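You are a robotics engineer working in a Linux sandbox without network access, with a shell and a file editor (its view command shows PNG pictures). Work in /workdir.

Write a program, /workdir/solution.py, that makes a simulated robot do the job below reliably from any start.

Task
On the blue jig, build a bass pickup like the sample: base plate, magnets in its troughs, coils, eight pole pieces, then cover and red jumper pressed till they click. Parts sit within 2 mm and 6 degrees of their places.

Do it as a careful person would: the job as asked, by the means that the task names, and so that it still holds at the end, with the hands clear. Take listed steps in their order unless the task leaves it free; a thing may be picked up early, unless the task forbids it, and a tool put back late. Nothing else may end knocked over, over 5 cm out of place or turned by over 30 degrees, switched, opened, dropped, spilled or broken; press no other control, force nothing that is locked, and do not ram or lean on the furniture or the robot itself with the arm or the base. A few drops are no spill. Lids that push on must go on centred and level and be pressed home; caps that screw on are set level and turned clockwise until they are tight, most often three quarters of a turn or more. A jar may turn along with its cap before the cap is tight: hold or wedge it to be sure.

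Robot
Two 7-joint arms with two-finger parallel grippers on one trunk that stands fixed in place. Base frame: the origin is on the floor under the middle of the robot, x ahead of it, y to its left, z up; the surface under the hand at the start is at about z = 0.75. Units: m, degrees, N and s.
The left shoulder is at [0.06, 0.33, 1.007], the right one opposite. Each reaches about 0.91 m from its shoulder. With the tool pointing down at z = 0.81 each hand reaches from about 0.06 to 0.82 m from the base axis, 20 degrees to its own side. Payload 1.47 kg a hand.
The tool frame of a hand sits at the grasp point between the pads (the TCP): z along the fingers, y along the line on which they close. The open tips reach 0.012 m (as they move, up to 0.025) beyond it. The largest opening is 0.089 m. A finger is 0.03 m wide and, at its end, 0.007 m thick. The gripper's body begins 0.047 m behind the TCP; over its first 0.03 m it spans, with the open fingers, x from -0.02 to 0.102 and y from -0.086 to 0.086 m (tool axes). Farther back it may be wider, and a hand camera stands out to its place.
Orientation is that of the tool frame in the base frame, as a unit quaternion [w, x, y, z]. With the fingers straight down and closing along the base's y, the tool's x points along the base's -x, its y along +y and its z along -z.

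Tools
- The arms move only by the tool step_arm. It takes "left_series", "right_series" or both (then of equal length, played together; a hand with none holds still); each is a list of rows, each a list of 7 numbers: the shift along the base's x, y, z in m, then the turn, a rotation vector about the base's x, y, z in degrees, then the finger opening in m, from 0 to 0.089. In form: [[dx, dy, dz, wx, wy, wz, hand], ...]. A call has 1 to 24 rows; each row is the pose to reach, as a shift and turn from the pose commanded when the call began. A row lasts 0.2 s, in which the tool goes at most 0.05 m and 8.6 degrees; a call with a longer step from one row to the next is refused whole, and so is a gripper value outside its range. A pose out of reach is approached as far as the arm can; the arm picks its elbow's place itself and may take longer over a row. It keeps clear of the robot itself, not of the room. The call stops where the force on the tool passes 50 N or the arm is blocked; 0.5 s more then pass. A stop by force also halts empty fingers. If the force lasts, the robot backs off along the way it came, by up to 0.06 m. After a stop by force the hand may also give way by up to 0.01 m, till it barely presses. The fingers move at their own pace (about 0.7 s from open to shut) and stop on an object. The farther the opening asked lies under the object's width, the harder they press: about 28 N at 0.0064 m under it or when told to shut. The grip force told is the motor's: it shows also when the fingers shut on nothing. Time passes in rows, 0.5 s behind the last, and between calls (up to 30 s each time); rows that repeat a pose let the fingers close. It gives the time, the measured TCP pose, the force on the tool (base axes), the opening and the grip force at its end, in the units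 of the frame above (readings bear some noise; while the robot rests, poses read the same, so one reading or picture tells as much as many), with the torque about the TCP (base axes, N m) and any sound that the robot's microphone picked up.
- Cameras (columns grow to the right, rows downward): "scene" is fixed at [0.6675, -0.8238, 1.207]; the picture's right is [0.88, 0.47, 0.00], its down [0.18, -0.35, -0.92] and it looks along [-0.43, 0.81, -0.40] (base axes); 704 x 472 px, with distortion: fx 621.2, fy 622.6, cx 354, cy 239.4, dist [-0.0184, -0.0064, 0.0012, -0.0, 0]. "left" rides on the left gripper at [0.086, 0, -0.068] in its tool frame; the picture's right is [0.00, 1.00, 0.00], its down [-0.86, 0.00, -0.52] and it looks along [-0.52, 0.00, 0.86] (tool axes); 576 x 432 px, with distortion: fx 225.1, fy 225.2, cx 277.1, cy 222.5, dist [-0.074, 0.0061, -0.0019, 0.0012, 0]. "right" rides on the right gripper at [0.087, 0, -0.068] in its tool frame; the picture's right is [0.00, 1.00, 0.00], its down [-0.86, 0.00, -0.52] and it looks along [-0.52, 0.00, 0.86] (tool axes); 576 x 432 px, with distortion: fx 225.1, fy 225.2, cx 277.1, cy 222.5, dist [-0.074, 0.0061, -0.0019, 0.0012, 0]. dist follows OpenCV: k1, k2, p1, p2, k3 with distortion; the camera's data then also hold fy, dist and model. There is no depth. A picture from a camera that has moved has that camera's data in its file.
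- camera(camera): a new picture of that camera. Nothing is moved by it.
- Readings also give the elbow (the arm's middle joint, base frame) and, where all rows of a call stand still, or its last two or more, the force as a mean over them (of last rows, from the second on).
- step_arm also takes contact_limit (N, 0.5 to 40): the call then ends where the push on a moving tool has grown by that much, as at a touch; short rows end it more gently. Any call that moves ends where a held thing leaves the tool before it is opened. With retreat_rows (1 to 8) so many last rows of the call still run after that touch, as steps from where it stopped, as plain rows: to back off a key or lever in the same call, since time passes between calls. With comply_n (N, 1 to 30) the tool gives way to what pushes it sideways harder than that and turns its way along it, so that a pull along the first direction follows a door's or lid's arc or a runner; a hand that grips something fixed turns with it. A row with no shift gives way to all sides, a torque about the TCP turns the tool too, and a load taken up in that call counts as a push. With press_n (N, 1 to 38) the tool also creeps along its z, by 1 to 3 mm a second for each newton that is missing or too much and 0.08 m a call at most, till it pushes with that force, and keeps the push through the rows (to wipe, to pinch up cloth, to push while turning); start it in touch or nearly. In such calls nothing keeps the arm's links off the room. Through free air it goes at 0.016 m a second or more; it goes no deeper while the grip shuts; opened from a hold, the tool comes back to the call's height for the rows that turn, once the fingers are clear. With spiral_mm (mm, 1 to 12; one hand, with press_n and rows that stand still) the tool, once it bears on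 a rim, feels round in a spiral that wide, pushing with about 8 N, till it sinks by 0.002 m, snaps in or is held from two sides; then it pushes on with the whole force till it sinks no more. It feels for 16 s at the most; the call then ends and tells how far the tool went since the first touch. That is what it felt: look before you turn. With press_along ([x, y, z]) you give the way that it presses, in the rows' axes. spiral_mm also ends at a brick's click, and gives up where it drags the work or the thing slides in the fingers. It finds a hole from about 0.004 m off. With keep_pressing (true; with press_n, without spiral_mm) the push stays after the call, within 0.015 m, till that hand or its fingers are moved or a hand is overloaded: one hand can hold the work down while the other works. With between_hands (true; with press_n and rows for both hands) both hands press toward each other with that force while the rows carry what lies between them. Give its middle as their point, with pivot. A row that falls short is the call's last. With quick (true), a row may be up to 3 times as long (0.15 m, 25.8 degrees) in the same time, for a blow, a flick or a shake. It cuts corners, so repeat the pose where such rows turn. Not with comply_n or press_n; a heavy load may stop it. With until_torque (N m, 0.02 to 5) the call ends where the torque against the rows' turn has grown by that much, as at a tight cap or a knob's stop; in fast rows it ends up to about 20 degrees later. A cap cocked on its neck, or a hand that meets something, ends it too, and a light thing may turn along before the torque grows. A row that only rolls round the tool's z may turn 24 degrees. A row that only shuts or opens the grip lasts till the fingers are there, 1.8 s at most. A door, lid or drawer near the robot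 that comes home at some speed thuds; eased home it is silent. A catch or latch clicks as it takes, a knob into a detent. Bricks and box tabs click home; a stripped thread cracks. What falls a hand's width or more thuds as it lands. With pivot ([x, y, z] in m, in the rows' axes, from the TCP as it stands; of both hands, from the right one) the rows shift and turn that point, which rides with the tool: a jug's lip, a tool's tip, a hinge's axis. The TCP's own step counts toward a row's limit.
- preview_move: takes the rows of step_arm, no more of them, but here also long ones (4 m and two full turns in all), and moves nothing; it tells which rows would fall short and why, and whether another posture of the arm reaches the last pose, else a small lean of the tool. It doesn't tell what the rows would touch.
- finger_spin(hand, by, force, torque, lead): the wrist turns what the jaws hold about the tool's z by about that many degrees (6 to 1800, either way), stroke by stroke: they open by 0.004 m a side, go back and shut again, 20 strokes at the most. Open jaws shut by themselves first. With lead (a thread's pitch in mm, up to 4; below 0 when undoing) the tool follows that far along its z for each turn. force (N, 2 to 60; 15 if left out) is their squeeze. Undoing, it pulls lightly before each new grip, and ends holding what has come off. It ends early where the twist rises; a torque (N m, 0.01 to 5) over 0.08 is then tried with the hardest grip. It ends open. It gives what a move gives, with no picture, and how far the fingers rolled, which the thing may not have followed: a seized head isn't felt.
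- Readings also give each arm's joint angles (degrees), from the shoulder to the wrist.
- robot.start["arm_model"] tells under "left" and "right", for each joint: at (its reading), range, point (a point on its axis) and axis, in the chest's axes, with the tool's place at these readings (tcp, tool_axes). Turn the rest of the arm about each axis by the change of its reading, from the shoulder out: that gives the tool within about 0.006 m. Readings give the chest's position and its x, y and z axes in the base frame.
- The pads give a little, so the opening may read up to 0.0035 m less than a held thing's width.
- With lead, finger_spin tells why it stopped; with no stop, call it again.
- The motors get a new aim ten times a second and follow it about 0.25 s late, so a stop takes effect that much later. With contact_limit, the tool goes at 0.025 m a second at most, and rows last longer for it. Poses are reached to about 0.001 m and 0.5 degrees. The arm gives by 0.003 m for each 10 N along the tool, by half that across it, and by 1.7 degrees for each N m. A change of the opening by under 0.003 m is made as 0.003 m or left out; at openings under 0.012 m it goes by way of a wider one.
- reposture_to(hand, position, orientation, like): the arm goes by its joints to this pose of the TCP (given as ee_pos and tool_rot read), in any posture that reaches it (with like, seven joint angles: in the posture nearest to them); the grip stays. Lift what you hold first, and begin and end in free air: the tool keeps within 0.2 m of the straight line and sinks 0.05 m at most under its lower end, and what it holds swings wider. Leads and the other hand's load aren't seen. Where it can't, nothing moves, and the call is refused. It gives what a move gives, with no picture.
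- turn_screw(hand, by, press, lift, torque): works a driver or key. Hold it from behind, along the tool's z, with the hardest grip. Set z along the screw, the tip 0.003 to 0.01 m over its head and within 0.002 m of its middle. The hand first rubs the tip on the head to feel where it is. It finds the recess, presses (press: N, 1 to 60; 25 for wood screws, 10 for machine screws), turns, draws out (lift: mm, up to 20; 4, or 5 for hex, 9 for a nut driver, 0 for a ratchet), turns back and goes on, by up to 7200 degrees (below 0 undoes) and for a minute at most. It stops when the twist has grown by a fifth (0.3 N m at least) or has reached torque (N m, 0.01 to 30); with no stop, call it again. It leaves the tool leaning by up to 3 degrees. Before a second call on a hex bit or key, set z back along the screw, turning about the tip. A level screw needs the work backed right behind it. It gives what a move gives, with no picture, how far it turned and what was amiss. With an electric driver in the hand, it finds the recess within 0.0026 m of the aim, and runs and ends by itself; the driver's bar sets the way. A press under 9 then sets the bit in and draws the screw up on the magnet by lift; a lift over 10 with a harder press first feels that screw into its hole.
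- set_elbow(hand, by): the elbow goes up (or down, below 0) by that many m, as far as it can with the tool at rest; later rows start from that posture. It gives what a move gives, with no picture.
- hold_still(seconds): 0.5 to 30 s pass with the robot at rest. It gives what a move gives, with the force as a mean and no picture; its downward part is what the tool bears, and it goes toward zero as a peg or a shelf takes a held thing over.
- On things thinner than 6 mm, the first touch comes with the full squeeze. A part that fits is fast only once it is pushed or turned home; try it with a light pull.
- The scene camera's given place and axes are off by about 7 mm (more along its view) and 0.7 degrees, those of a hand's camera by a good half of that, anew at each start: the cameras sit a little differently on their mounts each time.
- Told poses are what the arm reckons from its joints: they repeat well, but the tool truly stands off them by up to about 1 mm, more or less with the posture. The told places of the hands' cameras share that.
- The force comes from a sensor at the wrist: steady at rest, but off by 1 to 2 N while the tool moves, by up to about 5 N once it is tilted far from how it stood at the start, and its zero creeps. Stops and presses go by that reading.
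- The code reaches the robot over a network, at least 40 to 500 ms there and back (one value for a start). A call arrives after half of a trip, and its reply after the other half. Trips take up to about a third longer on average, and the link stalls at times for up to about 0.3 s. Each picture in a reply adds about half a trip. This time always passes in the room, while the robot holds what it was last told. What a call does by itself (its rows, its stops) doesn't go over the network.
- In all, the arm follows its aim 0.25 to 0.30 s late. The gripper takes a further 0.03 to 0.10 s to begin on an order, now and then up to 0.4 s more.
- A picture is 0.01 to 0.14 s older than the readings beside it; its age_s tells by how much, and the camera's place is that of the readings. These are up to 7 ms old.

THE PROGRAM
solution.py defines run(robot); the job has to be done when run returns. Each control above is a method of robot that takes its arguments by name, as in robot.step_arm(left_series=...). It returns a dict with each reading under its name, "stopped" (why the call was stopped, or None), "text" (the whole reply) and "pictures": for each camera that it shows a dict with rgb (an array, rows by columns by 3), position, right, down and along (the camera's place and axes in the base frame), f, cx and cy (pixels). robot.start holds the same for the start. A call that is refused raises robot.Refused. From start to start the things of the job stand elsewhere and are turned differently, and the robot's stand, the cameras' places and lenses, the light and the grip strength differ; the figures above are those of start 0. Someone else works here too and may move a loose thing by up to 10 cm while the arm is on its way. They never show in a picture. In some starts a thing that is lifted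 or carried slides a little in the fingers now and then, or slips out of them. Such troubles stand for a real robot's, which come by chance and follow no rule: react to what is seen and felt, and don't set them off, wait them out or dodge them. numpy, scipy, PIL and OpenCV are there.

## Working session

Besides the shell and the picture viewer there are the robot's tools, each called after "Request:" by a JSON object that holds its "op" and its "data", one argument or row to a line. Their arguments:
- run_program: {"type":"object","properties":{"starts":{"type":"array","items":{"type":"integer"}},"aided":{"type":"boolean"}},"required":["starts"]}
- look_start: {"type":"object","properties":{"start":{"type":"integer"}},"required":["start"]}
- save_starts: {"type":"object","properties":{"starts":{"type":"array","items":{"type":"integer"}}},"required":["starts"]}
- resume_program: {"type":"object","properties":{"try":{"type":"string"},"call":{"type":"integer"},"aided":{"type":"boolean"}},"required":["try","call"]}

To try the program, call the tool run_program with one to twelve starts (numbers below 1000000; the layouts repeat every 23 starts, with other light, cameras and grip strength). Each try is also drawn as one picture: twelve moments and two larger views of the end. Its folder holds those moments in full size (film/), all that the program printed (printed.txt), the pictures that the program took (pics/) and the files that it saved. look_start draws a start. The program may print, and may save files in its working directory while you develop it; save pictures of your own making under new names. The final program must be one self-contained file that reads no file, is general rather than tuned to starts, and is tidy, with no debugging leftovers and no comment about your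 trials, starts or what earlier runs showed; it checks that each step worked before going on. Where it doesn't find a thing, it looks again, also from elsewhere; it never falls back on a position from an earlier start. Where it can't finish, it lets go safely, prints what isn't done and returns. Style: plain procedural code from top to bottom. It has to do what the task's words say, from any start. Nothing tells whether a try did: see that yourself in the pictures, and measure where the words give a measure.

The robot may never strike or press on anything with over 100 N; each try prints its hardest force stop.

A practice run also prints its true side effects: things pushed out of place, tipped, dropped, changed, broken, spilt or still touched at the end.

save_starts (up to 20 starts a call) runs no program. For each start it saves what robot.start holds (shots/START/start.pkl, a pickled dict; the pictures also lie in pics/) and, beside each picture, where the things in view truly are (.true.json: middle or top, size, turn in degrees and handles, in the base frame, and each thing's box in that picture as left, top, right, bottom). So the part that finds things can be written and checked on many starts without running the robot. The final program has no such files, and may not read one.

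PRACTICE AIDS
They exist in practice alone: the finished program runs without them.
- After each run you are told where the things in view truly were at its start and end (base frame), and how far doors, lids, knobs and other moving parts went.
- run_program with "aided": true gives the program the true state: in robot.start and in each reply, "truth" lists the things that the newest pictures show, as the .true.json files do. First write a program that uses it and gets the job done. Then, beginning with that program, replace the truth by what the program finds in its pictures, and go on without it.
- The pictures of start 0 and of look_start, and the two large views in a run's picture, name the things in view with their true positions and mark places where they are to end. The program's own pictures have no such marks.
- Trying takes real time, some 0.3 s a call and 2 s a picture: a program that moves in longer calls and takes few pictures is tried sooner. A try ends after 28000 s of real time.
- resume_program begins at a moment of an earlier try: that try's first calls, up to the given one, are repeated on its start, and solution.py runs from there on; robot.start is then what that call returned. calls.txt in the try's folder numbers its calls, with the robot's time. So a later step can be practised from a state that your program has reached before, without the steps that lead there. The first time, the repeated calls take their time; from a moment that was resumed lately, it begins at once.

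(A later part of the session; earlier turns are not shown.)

```bash
cd /workdir && cat src/e_locate.py src/f_plan.py
```

```text
# ---------------------------------------------------------------- locating a loose part

def look_at(hand, point):
    """Two close views of a spot, from either side."""
    over = pointing_at(hand, point, 0.085, spare=0.02)
    poses = [drawn_in(hand, raised(over @ frame(y=side))) for side in (-0.04, 0.04)]
    views = []
    for pose in sorted(poses, key=lambda pose: apart(pose, state["aim"][hand])):
        travel(hand, pose, OPEN)
        views.append(take_view(hand))
    return views


def view_from(hand, eye, point):
    """A view of a spot with the camera near `eye`, or None if the arm cannot bring it there."""
    options = []
    for yaw in bearing(hand, point) + np.arange(-150, 151, 15):
        for tilt in range(-30, 46, 15):
            pose = hand_frame(eye, yaw, tilt) @ frame(*-CAMERA_PLACE)
            pose = drawn_in(hand, raised(pose))
            place = apply(pose, CAMERA_PLACE)
            off_axis = np.degrees(np.arccos(unit(point - place) @ pose[:3, :3] @ CAMERA_AXIS))
            if reachable(hand, pose, -MM) and off_axis < 22 and norm(place - eye) < 0.06:
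                options.append((norm(place - eye) * 3000 + off_axis + abs(tilt) + norm(turn_between(state["aim"][hand], pose)) / 4, pose))
    if not options:
        return None
    travel(hand, min(options, key=lambda entry: entry[0])[1], OPEN)
    return take_view(hand)


def refine(part, views, pose):
    """Fits a part found by its shade; one that lies about flat is set level."""
    turn = 0.01 if part["round"] else 12 if is_small(part) else 4
    if is_small(part):
        fits = [fit(part["outline"], views, pose @ frame(yaw=yaw), (3, 3, 3, 0.01, 0.01, turn), (4, 3, 2, 2))
                for yaw in (range(0, 180, 30) if part is LYING_JUMPER else [0])]
    else:
        fits = [fit(part["outline"], views, pose, (3, 3, 4, part["size"][1] * 100, 5, turn), (10, 6, 3, 2, 2)),
                fit(part["outline"], views, level(pose), (5, 5, 0.3, 0.01, 0.01, turn), (14, 10, 6, 3, 2, 2))]
    pose, share = max(fits, key=lambda entry: entry[1])
    if np.abs(pose[2, :2]) @ part["size"][:2] / 2 < 0.0025:
        base = min((TABLE, TABLE + 0.009, TABLE + 0.012, TABLE + JIG_TOP), key=lambda z: abs(z - pose[2, 3]))
        base = base if abs(base - pose[2, 3]) < 0.0025 else pose[2, 3]
        pose, share = fit(part["outline"], views, level(pose, base), (1, 1, 0.6, 0.01, 0.01, turn / 3), (2, 2))
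    return pose, share


def terminal_first(views, pose):
    """Turns the plate's frame so that the grey washer of the terminal lies where the drawing has it."""
    washer = TERMINAL + circle(3.6) * MM
    turns = [pose, pose @ frame(yaw=180)]
    greyness = [min([mean_at([view], apply(turn, washer), lambda view: share_of(view, SILVER)) for view in views
                     if visible(view, apply(turn, washer)).mean() > 0.7] or [0.2]) for turn in turns]
    return turns[int(np.argmax(greyness))]


def hollowness(view, end):
    """How dark the middle of an end of the jumper is against its rim: near 1 at the closed end."""
    hole, wall = (mean_at([view], apply(end, circle(radius) * MM), lambda view: colours(view)[..., 0]) for radius in (0.8, 4.2))
    return hole / max(wall, 1)


def closed_end_first(hand, pose):
    """Looks into the lying jumper's ends and turns its frame so that the open one is toward -x; None if it cannot tell."""
    turns, hollows = [pose, pose @ frame(yaw=180)], [None, None]
    for k in np.argsort([apart(turn @ frame(-0.1), state["aim"][hand]) for turn in turns]):
        view = view_from(hand, apply(turns[k], [-0.11, 0, 0.135]), apply(pose, [0, 0, 0.006]))
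        if view is not None:
            seen, _ = fit(LYING_JUMPER["outline"], [view], turns[k], (2, 2, 0.3, 0.01, 0.01, 4), (4, 3, 2))
            hollows[k] = hollowness(view, seen @ LYING_JUMPER["upright"])
            if hollows[k] < 0.6:
                break
    return None if hollows == [None, None] else turns[int(np.argmin([0.8 if value is None else value for value in hollows]))]


def misses_at(pose):
    """How often the hand has come away empty from a place."""
    return sum(apart(pose, other) < 0.008 for other in state["missed"])


def off_jig(point):
    """How far a point lies outside the jig's footprint (below 0 inside)."""
    return float(beyond(JIG, apply(inverse(state["bench"]), point)))


def lost_near(pose, distance):
    return any(norm(pose[:2, 3] - lost[:2]) < distance for lost in state["lost"])


def loose(part, pose):
    """Whether a sighting can be a loose part: it rests on something, it is none of the things that stay where they are,
    and the hand has not missed it time and again."""
    outside, height = off_jig(pose[:3, 3]), pose[2, 3] - TABLE
    if not (0.008 if outside < 0 else -0.008) < height < (0.045 if outside < part["size"][0] / 2 else 0.013 if is_small(part) else 0.025):
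        return False
    for fixture, place, _ in state["fixtures"]:
        distance = beyond(fixture, apply(inverse(place), pose[:3, 3]))
        if fixture["name"] == part["name"]:
            if distance < 0.004 and (is_small(part) or abs(pose[:3, 0] @ place[:3, 0]) > 0.99):
                return False
        elif distance < 0 and (fixture is STAND or (fixture is PIN and is_small(part))):
            return False
    return misses_at(pose) < 3


def spills_over(part, views, pose):
    """How much of the band round a part has its shade too, as it would on a larger thing of that colour."""
    bands = [silhouette(view, *body(part, pose, 0.005)) & ~silhouette(view, *body(part, pose, 0.0015)) for view in views]
    return max(share_of(view, *part["shades"])[band].sum() / max(band.sum(), 1) for view, band in zip(views, bands))


def leads(kinds, views, centre, half_length, half_width, bases=None):
    """Loose parts of some kinds that the views may show, as (score, part, pose)."""
    found = [(score, part, pose) for part in kinds for score, pose in search(part, views, centre, half_length, half_width, bases)]
    return sorted([entry for entry in found if loose(*entry[1:])], key=lambda entry: -entry[0])


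def credibility(part, views, pose, score, share):
    """Rates a fit by its scores for shade and for edges: 2 for a loose part whose pose is known, 1 for one that
    seems to lean on something, 0 for anything else."""
    if not loose(part, pose) or (part["shades"][0] is RED and spills_over(part, views, pose) > 0.08):
        return 0
    if part is LYING_POLE:
        among_parts = np.all(np.abs(apply(inverse(state["bench"]), pose[:3, 3])[:2]) < WORK_AREA)
        return 2 * (score > (0.7 if pose[2, 3] < TABLE + 0.03 else 0.6) and (among_parts or lost_near(pose, 0.25)))
    if part is LEANING_COIL:
        return int(score > 0.45 and off_jig(pose[:3, 3]) < 0)
    if share > 0.42 and score + share > 1.12 and slant(pose) < 25:
        return 2
    return int(not is_small(part) and score > 0.55 and score + share > 0.95)


def best_sighting(kinds, views, point):
    """The likeliest loose part round a spot, as (kind, pose, whether the pose is sure), or None.

    An unsure one counts only near a place where a part got lost. A large one on the jig is in the way and comes first.
    """
    reach, ranked = 0.05 + kinds[0]["size"][0], []
    bases = (0, 6, 12, 17, 22, 28, 36) if off_jig(point) < 0.05 else (0, 6, 12)
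    found = leads(kinds, views, frame(*point), reach, reach, bases if len(views) > 1 else None)[:4]
    if kinds[0] is COIL and state["lost"]:
        found += leads([LEANING_COIL], views, state["bench"], 0.12, 0.08, (17, 22, 28))[:1]
    for score, part, pose in found:
        pose, share = (pose, 0) if part is LEANING_COIL else refine(part, views, pose)
        rating, near = credibility(part, views, pose, score, share), lost_near(pose, 0.13)
        if rating == 2 or (rating and near):
            merit = score + (0.7 if part is LYING_POLE else share) - 6 * norm(pose[:2, 3] - point[:2])
            ranked.append(((near and off_jig(pose[:3, 3]) < 0 and not is_small(part), rating, merit), part, pose, rating == 2))
    return max(ranked, key=lambda entry: entry[0])[1:] if ranked else None


def inspect(kinds, point):
    """Looks closely at a spot; a small part may show from one side only. Returns what `best_sighting` does."""
    hand = nearer_hand(point)
    views = look_at(hand, point)
    state["tried"].append(point)
    shown = [set_off(kinds[0], view) for view in views]
    groups = [shown] + [[view] for view in shown] * is_small(kinds[0])
    found = next(filter(None, (best_sighting(kinds, group, point) for group in groups)), None)
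    if found is None:
        carve(views, point, 0.1)
        return None
    part, pose, sure = found
    state["tried"].append(pose[:3, 3])
    carve(views, pose[:3, 3], 0.1, without=body(part, pose @ frame(z=0.002 * (part is PLATE)), 0.002))
    underside = plan_grid(pose, *(part["size"][:2] / 2 - 0.002), CELL / 2)
    state["heights"][cells(underside)] = np.where(underside[..., 2] > TABLE + 0.004, underside[..., 2] - TABLE, 0)
    if part is PLATE:
        pose = terminal_first(views, pose)
    if part is JUMPER and max(hollowness(view, pose @ frame(z=part["size"][2])) for view in views) < 0.7:
        part = UPTURNED_JUMPER
    if part is LYING_JUMPER:
        pose = closed_end_first(hand, pose)
    return None if pose is None else (part, pose, sure)


def untried(found, least, count):
    """The spots of the best few leads that have had no close look yet."""
    spots = (pose[:3, 3] for score, _, pose in sorted(found, key=lambda entry: -entry[0]) if score > least)
    return itertools.islice((spot for spot in spots if all(norm(spot[:2] - point[:2]) > 0.012 for point in state["tried"])), count)


def survey_leads(kinds, surveys):
    """The spots that are worth a close look; the more surveys it has taken, the fainter they may be."""
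    area = (0.58, 0.27) if surveys else WORK_AREA
    yield from untried(leads(kinds, state["survey"], state["bench"], *area), 0.66 - 0.1 * surveys, 3)
    if surveys and is_small(kinds[0]):
        yield from untried([entry for view in state["survey"] for entry in leads(kinds, [view], view["tool"], 0.13, 0.13)], 0.7, 12)


def spots_to_try(kinds, hint):
    """Where to look for a part: where it was last seen, then round about, then by new looks over the whole bench,
    and last where the hand has missed it time and again."""
    for point in itertools.chain([] if hint is None else [hint], survey_leads(kinds, 0), state["lost"][-1:]):
        yield point
        views = look_down_at([point + [x, y, 0] for x, y in ((-0.05, -0.07), (0.06, -0.07), (0.06, 0.07), (-0.05, 0.07))], 0.14)
        yield from untried(leads(kinds, views, frame(*point), 0.2, 0.2), 0.4, 1)
    for surveys in (1, 2):
        survey(wide=surveys > 1)
        yield from survey_leads(kinds, surveys)
    shunned, state["missed"] = state["missed"][-1:], []
    yield from (pose[:3, 3] for pose in shunned)
# ---------------------------------------------------------------- choosing grips
# A plan holds a hand, the tool's pose on the part at the pick (`take`) and once the fingers have shut (`grip`),
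# the fingers' opening, and the tool's pose for setting the part down (`put`), or None if it goes on the jig.
# A plan with a `drag` draws the part along by that much, with the shut fingers on its top.

HOUSING_CORNERS = (0.101, 0.05, -0.068), (0.02, 0.075, -0.047), (-0.027, 0.075, -0.045), (-0.066, 0.055, -0.097), (-0.135, 0.05, -0.207)
HOUSING = np.array([[x, y, z] for start, end in zip(HOUSING_CORNERS, HOUSING_CORNERS[1:])
                    for x, half, z in np.linspace(start, end, 6) for y in np.linspace(-half, half, 11)])


def grip_on(part, yaw, tilt, floor, inset=None, offset=0.0):
    """The tool in a part's frame. The pads' lowest corner is `floor` above its underside and `inset` off the middle
    of the grip, which lies `offset` toward the camera."""
    depth, slope = part["size"][2] - floor, np.tan(np.radians(max(abs(tilt), 1)))
    if inset is None:
        inset = min(depth * (1 / slope - slope) / 3, 0.015)
    side = 1 if tilt >= 0 else -1
    corner = apply(frame(yaw=yaw), [offset - side * inset, 0, floor])
    return hand_frame(corner, yaw, tilt) @ frame(side * 0.015, 0, -tip_length(part["size"][int(yaw % 180 == 0)] - 0.002))


def clash(tool, width, gap, ground=TABLE):
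    """How many points of the hand would be inside things that stand higher than the ground under the part.
    Those of its housing count threefold."""
    across = np.arange(width / 2 + 0.002, gap / 2 + 0.0105, 0.002)
    fingers = np.meshgrid(np.linspace(-0.017, 0.017, 10), np.r_[across, -across],
                          tip_length(width) - np.array([0, 0.005, 0.01, 0.016, 0.024, 0.034]))
    points = apply(tool, np.vstack([HOUSING, np.reshape(fingers, (3, -1)).T]))
    heights = heights_at(points)
    inside = (heights > ground - TABLE + 0.004) & (heights + MM > points[:, 2] - TABLE)
    return float(inside.sum() + 2 * inside[:len(HOUSING)].sum())


def hindrance(plan, pose):
    """The cost of what stands in the way of a pick, and of its having failed before."""
    tool = pose @ plan["take"]
    failed = sum(hand == plan["hand"] and apart(tool, other) < 0.012 and norm(turn_between(tool, other)) < 10
                 for hand, other in state["failed"])
    return clash(tool, plan["width"], plan["gap"], pose[2, 3]) * (1 + 4 * len(state["failed"])) + 25 * failed


def opening_for(width, skew=0.0):
    skew = np.radians(abs(skew))
    return min((width + 0.03 * np.sin(skew)) / np.cos(skew) + 0.009 + 0.01 * skew, OPEN)


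def awkwardness(hand, tool):
    """A small cost for poses near the limits of the arm, or None beyond them."""
    span, roll = posture(hand, tool)
    if not (0.2 < span < FULL_STRETCH - 0.003 and roll > 4):
        return None
    return max(span - 0.625, 0) * 400 + max(40 - roll, 0) / 5


def spins(part):
    """The turns that leave a part the same."""
    return range(0, 360, 15) if part["round"] else (0,) if part is PLATE or part is LYING_JUMPER else (0, 180)


def final_grips(job, latitude=25):
    """The grips with which a hand can bring a part to its place, as (cost, hand, grip), cheapest first."""
    part, grips = job["part"], []
    for hand in HANDS:
        for yaw in (0, 180):
            for tilt in (0, 8, -8, 12, -12, 17, -17):
                grip = grip_on(part, yaw, tilt, job["floor"], offset=-job["offset"] if yaw else job["offset"])
                cost = awkwardness(hand, state["jig"][hand] @ job["place"] @ grip)
                if cost is not None:
                    grips.append((cost + abs(tilt) ** 1.5, hand, grip))
    grips.sort(key=lambda entry: entry[0])
    return [(cost - grips[0][0], hand, grip) for cost, hand, grip in grips if cost < grips[0][0] + latitude]


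def crowding(pose, halves):
    """How many points of an area round a pose are taken up by things that stand higher than it."""
    return int(np.sum(heights_at(plan_grid(pose, *halves, 0.004)) > pose[2, 3] - TABLE + 0.004))


def ways_out(part, pose):
    """Shifts that bring a part to bare table, as (cost, shift), cheapest first."""
    halves, ways = part["size"][:2] / 2, []
    for way in range(0, 360, 30):
        direction, blocked = (level(pose) @ frame(yaw=way))[:3, 0], 0
        repeats = sum(direction @ unit(earlier) > 0.8 for earlier in state["drags"])
        for distance in np.arange(0.01, 0.085, 0.01):
            blocked = max(blocked, crowding(shifted(level(pose, pose[2, 3]), direction * distance), halves - 0.002))
            if distance > 0.015:
                end = shifted(level(pose), direction * distance)
                cost = 2 * blocked + crowding(end, halves + [0.004, 0.014]) / 2 + 250 * distance + 150 * apart(end, state["bench"])
                ways.append((cost + 40 * repeats, direction * distance))
    return sorted(ways, key=lambda entry: entry[0])


def drags(part, pose):
    """Plans that draw a part out of a tight or a leaning place, as (cost, plan), cheapest first."""
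    top, ways, plans = apply(pose, [0, 0, part["size"][2]]), ways_out(part, pose)[:30], []
    for hand, yaw, tilt in itertools.product(HANDS, range(0, 360, 30), (0, 20, 34, 48)):
        tool = hand_frame(top, heading(pose[:3, 0]) + yaw, tilt) @ frame(0.015 * (tilt > 0), 0, -tip_length(0))
        plan = {"hand": hand, "take": inverse(pose) @ tool, "width": 0.0, "gap": 0.0}
        strain = awkwardness(hand, tool)
        for cost, shift in ways if strain is not None else ():
            if awkwardness(hand, shifted(tool, shift - UP * (pose[2, 3] - TABLE))) is not None:
                blocked = hindrance(plan, pose) + clash(shifted(tool, shift), 0.0, 0.0, pose[2, 3])
                plans.append((cost + strain + blocked + tilt / 2 + 5 * (yaw % 180 > 0), {**plan, "drag": shift}))
                break
    return [] if is_small(part) else sorted(plans, key=lambda entry: entry[0])


def next_steps(job, part, pose):
    """Picks that lead straight on, to the jig or to the part's right side; as (cost, plan), cheapest first."""
    width, plans = part["size"][1], []
    grips = [(0, hand, grip_on(part, 180, *part["righting"][0])) for hand in HANDS] if part["righting"] else job["grips"]
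    for cost, hand, grip in grips:
        for spin in spins(part):
            take = frame(yaw=spin) @ grip
            strain = awkwardness(hand, pose @ take)
            if strain is not None:
                plan = {"hand": hand, "take": take, "grip": grip, "width": width, "gap": opening_for(width), "put": None}
                plans.append((cost + strain + hindrance(plan, pose) + 3 * (hand != state["busy"]), plan))
    return sorted(plans, key=lambda entry: entry[0])


def fetching_grips(part):
    """Grips that merely move a part, as (cost, take, grip, width, opening).

    The hand leans for reach, comes askew so that the part turns as the fingers shut, holds it by a mere end,
    or takes the plate by a pin.
    """
    floor = 0.004 if part["round"] else 0.0 if part is PLATE else 0.001
    skews = range(0, 180, 15) if part["round"] else range(-48, 49, 12) if not is_small(part) and part["size"][1] < 0.03 else (-12, 0, 12)
    for tilt in (0, 10, 20, 27, 34, 41, 48, 54, -10, -20, -30):
        for yaw in (0, 180) if part["round"] or part["size"][0] > 0.08 else (0, 90, 180, 270):
            width, span = part["size"][[1, 0] if yaw % 180 == 0 else [0, 1]]
            offsets = [0.0] + [0.015, 0.03] * int(span > 0.05) + [span / 2 + 0.006] * int(tilt == 0 and span < 0.095)
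            for offset in {sign * offset for offset in offsets for sign in (-1, 1)}:
                grip = grip_on(part, yaw, tilt, floor, offset=offset)
                pivot = frame(yaw=yaw) @ frame(offset * (span > 0.05))
                for skew in skews if width < 0.06 else (0,):
                    askew = 0 if part["round"] else abs(skew)
                    cost = abs(tilt) / 2 + (askew + abs(offset) / MM / 2) * (3 if part is PLATE else 1) + 10 * (width > 0.06)
                    take = pivot @ frame(yaw=skew) @ inverse(pivot) @ grip
                    yield cost, take, grip, width, opening_for(width, askew)
                    if askew == 0:
                        yield cost + 10, take, grip, width, max(width + 0.004, NARROW)
        for x, y in COIL_PINS if part is PLATE and tilt >= 0 else ():
            for yaw in (50, 70, 90, 110, 130, 230, 250, 270, 290, 310):
                grip = frame(x - np.sign(x) * MM, y) @ grip_on(PIN, yaw, tilt, 0.0052)
                yield 50 + tilt / 2 + abs(yaw % 180 - 90) / 2, grip, grip, 0.0024, NARROW


def fetches(part, pose):
    """The picks in reach that merely move a part, as (cost, plan), cheapest first."""
    plans = [(cost + strain, {"hand": hand, "take": take, "grip": grip, "width": width, "gap": gap})
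             for cost, take, grip, width, gap in fetching_grips(part) for hand in HANDS
             if (strain := awkwardness(hand, pose @ take)) is not None]
    plans = sorted(plans, key=lambda entry: entry[0])[:600]
    return sorted([(cost + hindrance(plan, pose), plan) for cost, plan in plans], key=lambda entry: entry[0])


def free_spots(part, near):
    """Level poses where a part has bare table around it, the handiest first. The plate may also lie across the jig."""
    half = part["size"][:2] / 2 + (0.02 if is_small(part) else 0.009)
    room = np.vstack([plan_grid(frame(), *halves, 0.006).reshape(-1, 3) for halves in (half, (0.02, part["size"][1] / 2 + 0.016))])
    table = plan_grid(state["bench"], 0.48, 0.16, 0.016).reshape(-1, 3)
    areas = [(table[heights_at(table) == 0], range(0, 180, 15), 0.004)]
    if part is PLATE:
        areas.append((plan_grid(state["bench"] @ frame(z=JIG_TOP), 0.008, 0.016, 0.008).reshape(-1, 3), (75, 90, 105), 0.016))
    spots = []
    for places, yaws, ground in areas:
        for yaw in np.add(yaws, heading(state["bench"][:3, 0])):
            blocked = np.sum(heights_at(places[:, None] + apply(frame(yaw=yaw), room)) > ground, 1)
            costs = norm(places - near) * 50 + norm(places - state["bench"][:3, 3]) * 50 + blocked * 20
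            spots += [(cost, place, yaw + turn) for cost, place in zip(costs[blocked < 2], places[blocked < 2]) for turn in (0, 180)]
    return [frame(*place, yaw=yaw) for _, place, yaw in sorted(spots, key=lambda entry: entry[0])[:4000]]


def tipping_put(part, plan, spot):
    """The tool's pose for letting a part go over a spot so that it tips onto its next side."""
    _, tilt, roll = part["righting"]
    put = hand_frame([0, 0, 0], heading(spot[:3, 0]), tilt) @ frame(roll=roll)
    held = put @ inverse(plan["grip"])
    middle = body(part, held)[0][:3, 3]
    bottom = min(middle[2] - np.abs(held[2, :3]) @ part["size"] / 2, lowest(put, plan["width"]))
    return shifted(put, spot[:3, 3] - [*middle[:2], bottom])


def best_put(job, part, plan, start, spots):
    """The cheapest way to set down what a plan holds so that the work can go on, as (cost, tool pose)."""
    hand, options = plan["hand"], []
    for rank, spot in enumerate(spots):
        put = tipping_put(part, plan, spot) if "tips" in plan else spot @ plan["grip"]
        strain = awkwardness(hand, put)
        if strain is None or clash(put, plan["width"], plan["gap"], spot[2, 3]) > 2:
            continue
        following = next_steps(job, job["part"] if "tips" in plan else part, spot)
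        if following:
            options.append((strain + following[0][0] + rank / 40 + norm(turn_between(start, put)) / 20, put))
        if len(options) > (6 if is_small(job["part"]) and (part["round"] or "tips" in plan) else 40):
            break
    return min(options, key=lambda entry: entry[0]) if options else None


def moves(job, part, pose):
    """The best few plans that take a part in the fingers, as (cost, plan), cheapest first."""
    onward = next_steps(job, part, pose)
    if part["righting"]:
        choices, picks = [], [(cost, {**plan, "tips": True}) for cost, plan in onward[:2]]
    elif onward and onward[0][0] < 35:
        return onward[:1]
    else:
        choices, picks = onward[:1], []
    spots, tried = free_spots(job["part"], pose[:3, 3]), []
    for cost, plan in sorted(picks + [(cost + 30, plan) for cost, plan in fetches(part, pose)], key=lambda entry: entry[0]):
        if len(tried) > 8 or any(total < cost for total, _ in choices):
            break
        if "tips" in plan or not any(hand == plan["hand"] and np.allclose(grip[:3, :3], plan["grip"][:3, :3]) for hand, grip in tried):
            tried += [(plan["hand"], plan["grip"])] * ("tips" not in plan)
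            found = best_put(job, part, plan, pose @ plan["take"], spots)
            if found is not None:
                choices.append((cost + found[0] / 2, {**plan, "put": found[1]}))
    return sorted(choices, key=lambda entry: entry[0])


def choose(job, part, pose, sure):
    """The best plan for a loose part, or None. Slanting grips on the jig are allowed only where nothing else will do."""
    if (not sure or misses_at(pose) > 1) and (plans := drags(part, pose)):
        return plans[0][1]
    for latitude in (25, np.inf):
        job["grips"] = final_grips(job, latitude)
        if choices := moves(job, part, pose):
            break
    if not choices or (misses_at(pose) and hindrance(choices[0][1], pose) > 60):
        choices += [(cost + 70, plan) for cost, plan in drags(part, pose)[:1]]
    return min(choices, key=lambda entry: entry[0])[1] if choices else None


def next_move(job, hint):
    """Finds a loose part for a job and plans its next move. Returns its kind, its pose and the plan, or None."""
    for point in spots_to_try(job["kinds"], hint):
        found = inspect(job["kinds"], point)
        if found and (plan := choose(job, *found)):
            return found[0], found[1], plan
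    return None
```

```bash
cd /workdir && cat src/g_act.py src/h_main.py
```

```text
# ---------------------------------------------------------------- picking up, setting down and seating

def settle(hand, goal):
    """Goes to a pose close by and takes out what the arm misses it by."""
    move(hand, goal, rest=2)
    for _ in range(2):
        miss = goal[:3, 3] - measured(hand)[:3, 3]
        if 0.45 * MM < norm(miss[:2]) < 0.003:
            move(hand, shifted(state["aim"][hand], 0.6 * miss), rest=1)


def lower(hand, height, limit=4):
    """Feels straight down to a height of the TCP. Returns how far above it the hand ended."""
    start = state["aim"][hand]
    drop = measured(hand)[2, 3] - height
    depths = np.r_[np.arange(0, drop - 0.007, 0.004)[1:], np.arange(max(drop - 0.007, MM), drop, MM), drop]
    play(hand, [shifted(start, -UP * depth) for depth in depths], contact_limit=limit)
    return measured(hand)[2, 3] - height


def press(hand, force, poses=None):
    """Pushes down with a force, standing still or moving through some poses."""
    return play(hand, poses or [state["aim"][hand]] * 10, press_n=force, press_along=[0, 0, -1])


def latched():
    """Whether the last sound of a catch was its click, and not its coming loose."""
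    return max(state["heard"].rfind("snap"), state["heard"].rfind("click")) > state["heard"].rfind("pop")


def press_home(hand, forces):
    """Pushes harder and harder until a catch clicks or the hand sinks away, then eases off."""
    height = measured(hand)[2, 3]
    for force in forces:
        if latched() or measured(hand)[2, 3] < height - 0.005 or press(hand, force):
            break
    press(hand, 2)


def wiggle(hand, goal, reach):
    """Slides a held part to and fro round its place under a light push, so that it drops in."""
    path = [(0, 0), (1, 0), (-1, 0), (-1, 0.45), (1, 0.45), (1, -0.45), (-1, -0.45), (0, 0)]
    centre = shifted(goal, UP * (state["aim"][hand][2, 3] - goal[2, 3]))
    along = np.cross(centre[:3, 1], UP)
    stops = [shifted(centre, reach * (x * along + y * centre[:3, 1])) for x, y in path]
    poses = [pose for start, end in zip(stops, stops[1:]) for pose in rows_between(hand, start, end, 0.51 * reach)]
    press(hand, 4, stops[:1] * 2 + poses + stops[-1:] * 2)


def feel_top(hand, part, pose, grip):
    """Touches a part's top with the fingertips, held as in a grip; on a coil they go either side of the bores.
    Returns how far above its expected height the top is."""
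    gap = NARROW if part is COIL else 0.0
    touching = pose @ shifted(grip, UP * (part["size"][2] - lowest(grip, gap)))
    set_fingers(hand, gap)
    move(hand, shifted(touching, UP * (0.015 if part is POLE else 0.009)))
    return lower(hand, touching[2, 3] - 0.004, limit=3) - 0.004


def holding(hand, width):
    return finger_gap(hand) > max(width - 0.004, 0.0008)


def let_go(hand, width):
    """Opens the fingers a little and draws them up along their pads."""
    for slack in (0.004, 0.008, 0.012):
        set_fingers(hand, np.clip(width + slack, NARROW, OPEN))
        if finger_gap(hand) > width + 0.002:
            break
    pose = state["aim"][hand]
    move(hand, drawn_in(hand, shifted(pose, 0.022 * unit(UP - pose[2, 1] * pose[:3, 1]))), step=0.01)


def pick(plan, part, pose):
    """Takes a part after a last look at it. Returns the tool's pose on the part, or None if the hand does not have it."""
    hand, width, flat = plan["hand"], plan["width"], slant(pose) < 1
    hover = drawn_in(hand, shifted(pose @ plan["take"], UP * (part["size"][2] + (0.022 if part is PLATE else 0.009))))
    stopped = travel(hand, hover, plan["gap"])
    if twisted(hand):
        stopped = travel(hand, hover, plan["gap"])
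    if stopped:
        return None
    view, tilt = set_off(part, take_view(hand)), 0.01 if flat else 0.5
    seen, share = fit(part["outline"], [view], pose, (1.5, 1.5, 0.2, tilt, tilt, 0.01 if part["round"] else 1.5), (5, 3, 2, 2))
    if share < (0.15 if part is LYING_POLE else 0.35) or apart(seen, pose) > 0.005:
        return None
    goal = seen @ plan["take"]
    if plan["put"] is None and (part is MAGNET or part is COIL):
        excess = feel_top(hand, part, seen, plan["take"])
        if abs(excess) > 0.003:
            return None
        goal[2, 3] += excess
        rise(hand, 0.004)
        set_fingers(hand, plan["gap"])
    move(hand, drawn_in(hand, shifted(goal, UP * (min(hover[2, 3] - 0.004, state["aim"][hand][2, 3]) - goal[2, 3]))))
    if flat and part is PLATE and width > 0.005:
        above_touch = lowest(goal, plan["gap"]) - seen[2, 3]
        if lower(hand, goal[2, 3] - above_touch - 0.004, limit=3) > 0.0068:
            return None
        goal[2, 3] = measured(hand)[2, 3] + above_touch
        move(hand, shifted(state["aim"][hand], UP * (above_touch + 0.0002)))
    elif lower(hand, goal[2, 3]) > 0.002:
        return None
    set_fingers(hand, 0.0)
    miss = inverse(goal) @ measured(hand)
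    if not holding(hand, width) or (plan["put"] is None and finger_gap(hand) > width + 0.003):
        return None
    if rise(hand, 0.012) or not holding(hand, width):
        return None
    return plan["grip"] @ frame(miss[0, 3], 0, miss[2, 3], pitch=turn_between(np.eye(4), miss)[1])


def drag(plan, pose):
    """Feels for a part's top with the shut fingers and draws it along under a light push."""
    hand, touching = plan["hand"], pose @ plan["take"]
    if not travel(hand, drawn_in(hand, shifted(touching, UP * 0.024)), 0.0):
        move(hand, shifted(touching, UP * 0.02))
        depths = np.arange(0.0015, 0.02 + min(0.008, apply(touching, [0, 0, tip_length(0)])[2] - TABLE - 0.002), 0.0015)
        if play(hand, [shifted(state["aim"][hand], -UP * depth) for depth in depths], contact_limit=3):
            start = state["aim"][hand]
            path = rows_between(hand, start, shifted(start, plan["drag"]), 0.004)
            play(hand, [start] * 2 + path, press_n=3, press_along=[0, 0, -1], comply_n=8)
        rise(hand, 0.025)


def set_down(hand, put, width):
    """Carries a part to a free spot and leaves it there. Returns whether it stayed in the hand on the way."""
    if not carry(hand, shifted(put, UP * 0.012), 0.004 if width > 0.005 else 0.025):
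        move(hand, shifted(put, UP * 0.008))
    held = holding(hand, width)
    if held:
        lower(hand, put[2, 3] - 0.003, limit=3)
    let_go(hand, width)
    return held


def sight_jig(view, landmarks, blockers):
    """Where a view shows the jig, moved as far as the landmarks on it have shifted."""
    jig, _ = fit(JIG["outline"], [view], state["jig"][view["hand"]], (1.5, 1.5, 0.4, 0.15, 0.15, 0.4), (4, 3, 2), blockers)
    return jig if landmarks is None else fit(landmarks, [view], jig, (0.7, 0.7, 0.01, 0.01, 0.01, 0.5), (4, 3, 2), blockers)[0]


def line_up(job, hand, grip):
    """Looks at the held part and at its place in one picture. Returns the tool's pose for that place."""
    part, view = job["part"], take_view(hand)
    expected, turn = view["tool"] @ inverse(grip), 0.02 if part["round"] else 1
    held, share = fit(part["outline"], [view], expected, (2, 0.5, 0.4 if part["round"] else 1.2, 0.3 * turn, 3 * turn, 0.6 * turn))
    if norm(turn_between(expected, held)) < 1.5 and abs(held[2, 3] - expected[2, 3]) < 0.0016:
        held, share = fit(part["outline"], [view], expected, (0.7, 0.4, 0.3, 0.1 * turn, 0.15 * turn, 0.4 * turn), (4, 3, 2))
    held = held if share > 0.4 else expected
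    jig = sight_jig(view, job["landmarks"], [body(part, held, 0.002)])
    return level(jig, jig[2, 3]) @ job["place"] @ inverse(held) @ view["tool"]


def seat(job, hand, grip):
    """Brings a held part over its place and feels it in. Returns whether it went down.

    Where the fingertips let it enter only a little, it is first set on the edge, to feel it drop from there.
    """
    width, entry = job["part"]["size"][1], job["entry"]
    goal = state["jig"][hand] @ job["place"] @ grip
    if carry(hand, shifted(goal, UP * job["hover"]), job["floor"]):
        return False
    state["heard"] = ""
    for reach in (0.0016, 0.0024, 0.0034):
        goal = line_up(job, hand, grip)
        if apart(goal, measured(hand)) > 0.003 or norm(turn_between(measured(hand), goal)) > 1.5:
            move(hand, shifted(goal, UP * job["hover"]), rest=2)
            goal = line_up(job, hand, grip)
        bottom = goal[2, 3] + max(0, state["jig"][hand][2, 3] + JIG_TOP + job["clear"] - lowest(goal, width - 0.002))
        edge_height = goal[2, 3] + entry
        aside = state["jig"][hand][:3, 1] * np.sign(job["place"][1, 3]) * 0.002 * (edge_height - bottom < 0.0035)
        settle(hand, shifted(goal, UP * (entry + 0.0025) + aside))
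        centre = shifted(state["aim"][hand], -aside)
        lower(hand, bottom - 0.002)
        enough = measured(hand)[2, 3] - 0.0009 if aside.any() else bottom + min(0.45 * (edge_height - bottom), 0.004 if job["clicks"] else 0.003)
        if holding(hand, width) and measured(hand)[2, 3] > enough:
            wiggle(hand, centre, reach)
        if not holding(hand, width):
            return False
        if measured(hand)[2, 3] < enough:
            if job["clicks"]:
                press_home(hand, (10, 14, 18, 22, 26))
            elif job["part"] is POLE:
                rise(hand, 0.003)  # Fingers that open while they bear on a coil can roll it off its pins.
            return True
        move(hand, shifted(state["aim"][hand], UP * (goal[2, 3] + job["hover"] - state["aim"][hand][2, 3])), step=0.01, rest=2)
    return False


def bedded(job, hand, grip):
    """Feels whether a part lies right down in its place, and slides it in with the fingertips where it does not."""
    place = state["jig"][hand] @ job["place"]
    for reach in (0.0016, 0.0026, 0.0036, None):
        excess = feel_top(hand, job["part"], place, grip)
        if excess > 0.0011 and reach:
            wiggle(hand, place @ grip, reach)
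        rise(hand, 0.009)
        if excess <= 0.0011:
            return excess > -0.0018
    return False


def push_home(job, hand):
    """Presses a part that sits in its place with the fingertips: the cover on both ends, the jumper on its top."""
    part = job["part"]
    gap, yaws = (0.07, (90, 270)) if part is COVER else (0.0, (0, 180))
    top = apply(state["jig"][hand] @ job["place"], [job["offset"], 0, part["size"][2]])
    for tilt in (0, 4, 8, 12):
        for yaw in np.add(yaws, heading((state["jig"][hand] @ job["place"])[:3, 0])):
            tool = hand_frame(top, yaw, tilt) @ frame(z=-tip_length(gap))
            if awkwardness(hand, tool) is not None and not travel(hand, shifted(tool, UP * 0.012), gap):
                if lower(hand, tool[2, 3] - 0.004) > 0.001:
                    press_home(hand, (14, 20, 26, 32, 37))
                return rise(hand, 0.022)
    return None


def views_of_jig(hand):
    """Two views of the work, their cameras' places corrected by where they show it."""
    jig = state["jig"][hand]
    return [{**view, "told": jig @ inverse(sight_jig(view, None, ())) @ view["told"]}
            for view in look_at(hand, apply(jig, [0, 0, 0.02]))]


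def sighted(job, views):
    """A part's pose on the jig if the views show it lying level in its place, else None."""
    part, place = job["part"], job["place"]
    expected, turn = state["jig"][views[0]["hand"]] @ place, 0.01 if part["round"] else 2
    if part is POLE:
        return place if mean_at(views, apply(expected, (circle(1) + 14 * UP) * MM), lambda view: colours(view)[..., 2]) > 50 else None
    if part is MAGNET:
        spine = apply(expected, np.linspace([-34, 0, 5], [34, 0, 5], 18) * MM)
        return place if mean_at(views, spine, lambda view: share_of(view, STEEL, BLACK)) > 0.6 else None
    pose, share = fit(part["outline"], views, expected, (2, 2, 2, turn / 2, turn, turn), (5, 3, 2, 2))
    miss = inverse(expected) @ pose
    roll, pitch, yaw = np.abs(turn_between(np.eye(4), miss))
    lift = miss[2, 3] + np.radians([pitch, roll]) @ part["size"][:2] / 2
    if share < (0.25 if latched() else 0.4) or norm(miss[:2, 3]) > 0.003 or yaw > 3 or not -0.003 < lift < 0.0036:
        return None
    return place @ level(miss, 0)


def secure(job, hand, grip):
    """Checks a part that the hand hovers over, and presses it down or home where need be.

    Returns its pose on the jig, or None if it is not in its place.
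    """
    if job["part"] is POLE:
        return sighted(job, [take_view(hand)])
    place = sighted(job, views_of_jig(hand)) if job["clicks"] or bedded(job, hand, grip) else None
    if place is not None and job["clicks"] and not latched():
        push_home(job, hand)
        return sighted(job, views_of_jig(hand)) if latched() else None
    return place


def note(job, place):
    """Records where on the jig a part lies, or with None that its place is empty."""
    state["fixtures"] = [entry for entry in state["fixtures"] if entry[1] is not job["pose"]]
    job["fitted"], job["pose"] = place, None if place is None else state["bench"] @ place
    if place is not None:
        state["fixtures"].append((job["part"], job["pose"], place[2, 3] + job["part"]["size"][2]))


def carry_out(job, part, pose, plan):
    """Takes a loose part one move further. Returns where it was last, and whether all went as planned."""
    hand, width = plan["hand"], plan["width"]
    grip = None if "drag" in plan else pick(plan, part, pose)
    if grip is None:
        state["failed"].append((hand, pose @ plan["take"]))
        state["missed"].append(pose)
        if "drag" in plan:
            drag(plan, pose)
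            state["drags"].append(plan["drag"])
        else:
            let_go(hand, plan["gap"] - 0.004)
        return pose[:3, 3] + plan.get("drag", 0), False
    if plan["put"] is not None:
        planned = set_down(hand, plan["put"], width)
    elif planned := seat(job, hand, grip):
        let_go(hand, width)
        note(job, secure(job, hand, grip))
        return (state["bench"] @ job["place"])[:3, 3], job["fitted"] is not None
    elif holding(hand, width):
        aside = best_put(job, part, plan, state["aim"][hand], free_spots(part, pose[:3, 3]))
        set_down(hand, pose @ plan["take"] if aside is None else aside[1], width)
    return level(measured(hand) @ inverse(grip))[:3, 3], planned


def check_for_fallen(jobs):
    """Looks whether a part has ended in one of the empty places by itself, and makes sure of it."""
    views = views_of_jig(state["busy"])
    for job in jobs:
        if job["fitted"] is None and sighted(job, views) is not None:
            for _, hand, grip in final_grips(job)[:1]:
                hover = shifted(state["jig"][hand] @ job["place"] @ grip, UP * (job["part"]["size"][2] + 0.012))
                if not travel(hand, drawn_in(hand, hover), NARROW):
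                    place = secure(job, hand, grip)
                    if job["part"] is not POLE or feel_top(hand, POLE, state["jig"][hand] @ job["place"], grip) < 0.002:
                        note(job, place)


def fit_one(job, jobs):
    """Finds a part, moves it until a hand can take it well, and puts it in its place. Returns whether that worked."""
    state.update(heard="", failed=[], missed=[], drags=[])
    hint = None
    for _ in range(14):
        found = final_grips(job) and next_move(job, hint)
        if not found:
            break
        hint, planned = carry_out(job, *found)
        if not planned:
            state["lost"].append(hint)
            if off_jig(hint) < 0.08:
                check_for_fallen(jobs)
        if job["fitted"] is not None:
            return True
    return False


def fit_all(name, jobs):
    """Fits the parts of one step and looks them over once more. Returns whether all of them are in place."""
    state["lost"] = []
    for _ in range(3):
        for job in jobs:
            if any(other["fitted"] is not None for other in jobs):
                job.update(job["beside"])
            if job["fitted"] is None and not fit_one(job, jobs):
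                return False
        views = views_of_jig(state["busy"]) if len(jobs) > 1 else None
        for job in jobs if views else ():
            note(job, sighted(job, views))
        if all(job["fitted"] is not None for job in jobs):
            state["left"].remove(name)
            return True
        state["lost"].append(state["bench"][:3, 3])
    return False


# ---------------------------------------------------------------- the job

def begin(robot):
    start = robot.start
    state.update(robot=robot, reading=start, heard="", busy=None, fixtures=[], jig={})
    state["left"] = ["base plate", "magnets", "coils", "pole pieces", "cover", "red jumper"]
    state["shoulder"] = {hand: np.add(start["chest position"], start["arm_model"][hand]["point"][0]) for hand in HANDS}
    state["aim"] = {hand: measured(hand) for hand in HANDS}
    state["gap"] = {hand: OPEN for hand in HANDS}
    state["mount"] = {hand: np.eye(4) for hand in HANDS}
    state["gain"] = {hand: np.ones(3, np.float32) for hand in HANDS}
    state["heights"] = np.full(plan_grid(frame(), *BENCH, CELL).shape[:2], CLUTTER)


def prepare():
    """Finds the jig, calibrates both hands on it and looks over the bench. Returns whether that worked."""
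    for _ in range(3):
        jig = find_jig()
        for hand in HANDS:
            park(hand)
        if jig is not None and all(calibrate(hand, jig) for hand in HANDS):
            break
    else:
        return False
    jig = state["bench"] = level((state["jig"]["left"] + state["jig"]["right"]) / 2)
    survey()
    state["fixtures"] = [(JIG, jig, JIG_TOP)] + [(PIN, jig @ frame(side * 0.056, -side * 0.013), 0.025) for side in (-1, 1)]
    for _, pose in search(SAMPLE, state["survey"], jig, *BENCH, least=0.3)[:1]:
        state["fixtures"].append((STAND, shifted(pose, -0.014 * jig[:3, 1]), 0.035))
    return True


def step(kinds, place, landmarks, floor, entry, clear=0.0, hover=None, clicks=False, offset=0.0, beside=None):
    """One part to be fitted. Heights in mm: the fingertips hold it `floor` above its underside and stay `clear` above the jig;
    it begins to engage `entry` above its place. `beside` has the heights that hold once its neighbour is in."""
    heights = {"floor": floor, "entry": entry, "clear": clear, "hover": hover or entry + 4, "offset": offset}
    return {"part": kinds[0], "kinds": kinds, "place": place, "landmarks": landmarks, "clicks": clicks, "fitted": None, "pose": None,
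            "beside": {key: value * MM for key, value in (beside or {}).items()}, **{key: value * MM for key, value in heights.items()}}


def build():
    """Fits the parts in their order. Each place follows from where the parts under it are seen."""
    base = step([PLATE], frame(z=JIG_TOP), None, floor=0, entry=8)
    if not fit_all("base plate", [base]):
        return
    plate, landmarks = base["fitted"], carried(base["fitted"], PLATE["outline"])
    state["fixtures"] += [(PIN, base["pose"] @ frame(x, y), JIG_TOP + 0.012) for x, y in COIL_PINS + [TERMINAL[:2]]]

    magnets = [step([MAGNET, SIDE_MAGNET, SHADED_MAGNET], plate @ frame(0, y * MM, 2 * MM), landmarks,
                    floor=1.6, entry=2, clear=4, hover=13) for y in (11.25, -11.25)]
    if not fit_all("magnets", magnets):
        return

    coils = [step([COIL, SIDE_COIL], plate @ frame(0, y * MM, 7 * MM), landmarks,
                  floor=2, entry=5, clear=7, hover=16, beside={"floor": 9.3, "clear": 20}) for y in (11.5, -11.5)]
    if not fit_all("coils", coils):
        return

    poles = []
    for coil, k in itertools.product(coils, range(len(BORES))):
        marks = carried(coil["fitted"], coil_outline(BORES[k:]))
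        poles.append(step([POLE, LYING_POLE], coil["fitted"] @ frame(BORES[k][0] * MM), marks, floor=8, entry=13, clear=20, hover=21))
    if not fit_all("pole pieces", poles):
        return

    views = views_of_jig(state["busy"])
    middle = np.mean([coil["fitted"] if (seen := sighted(coil, views)) is None else seen for coil in coils], 0)
    cover = step([COVER, EMPTY_COVER], level(middle, JIG_TOP + 4.6 * MM), None, floor=5, entry=16, clear=4, hover=25, clicks=True)
    if not fit_all("cover", [cover]):
        return

    fit_all("red jumper", [step([JUMPER, LYING_JUMPER], plate @ frame(*TERMINAL[:2], 5.5 * MM), landmarks,
                                floor=5, entry=7.5, clear=4, hover=19.5, clicks=True, offset=8)])


def clear_away():
    """Sets down what a hand may still hold and takes both hands away from the work."""
    for hand in sorted(HANDS, key=lambda hand: hand != state["busy"]):
        if state["gap"][hand] == 0 and holding(hand, 0):
            lower(hand, TABLE + 0.012, limit=3)
            let_go(hand, finger_gap(hand))
        park(hand)


def run(robot):
    begin(robot)
    try:
        if prepare():
            build()
    except robot.Refused as refusal:
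        print("The robot refused a move:", refusal)
    clear_away()
    print("Not done: " + ", ".join(state["left"]) + "." if state["left"] else "The pickup is built.")
```

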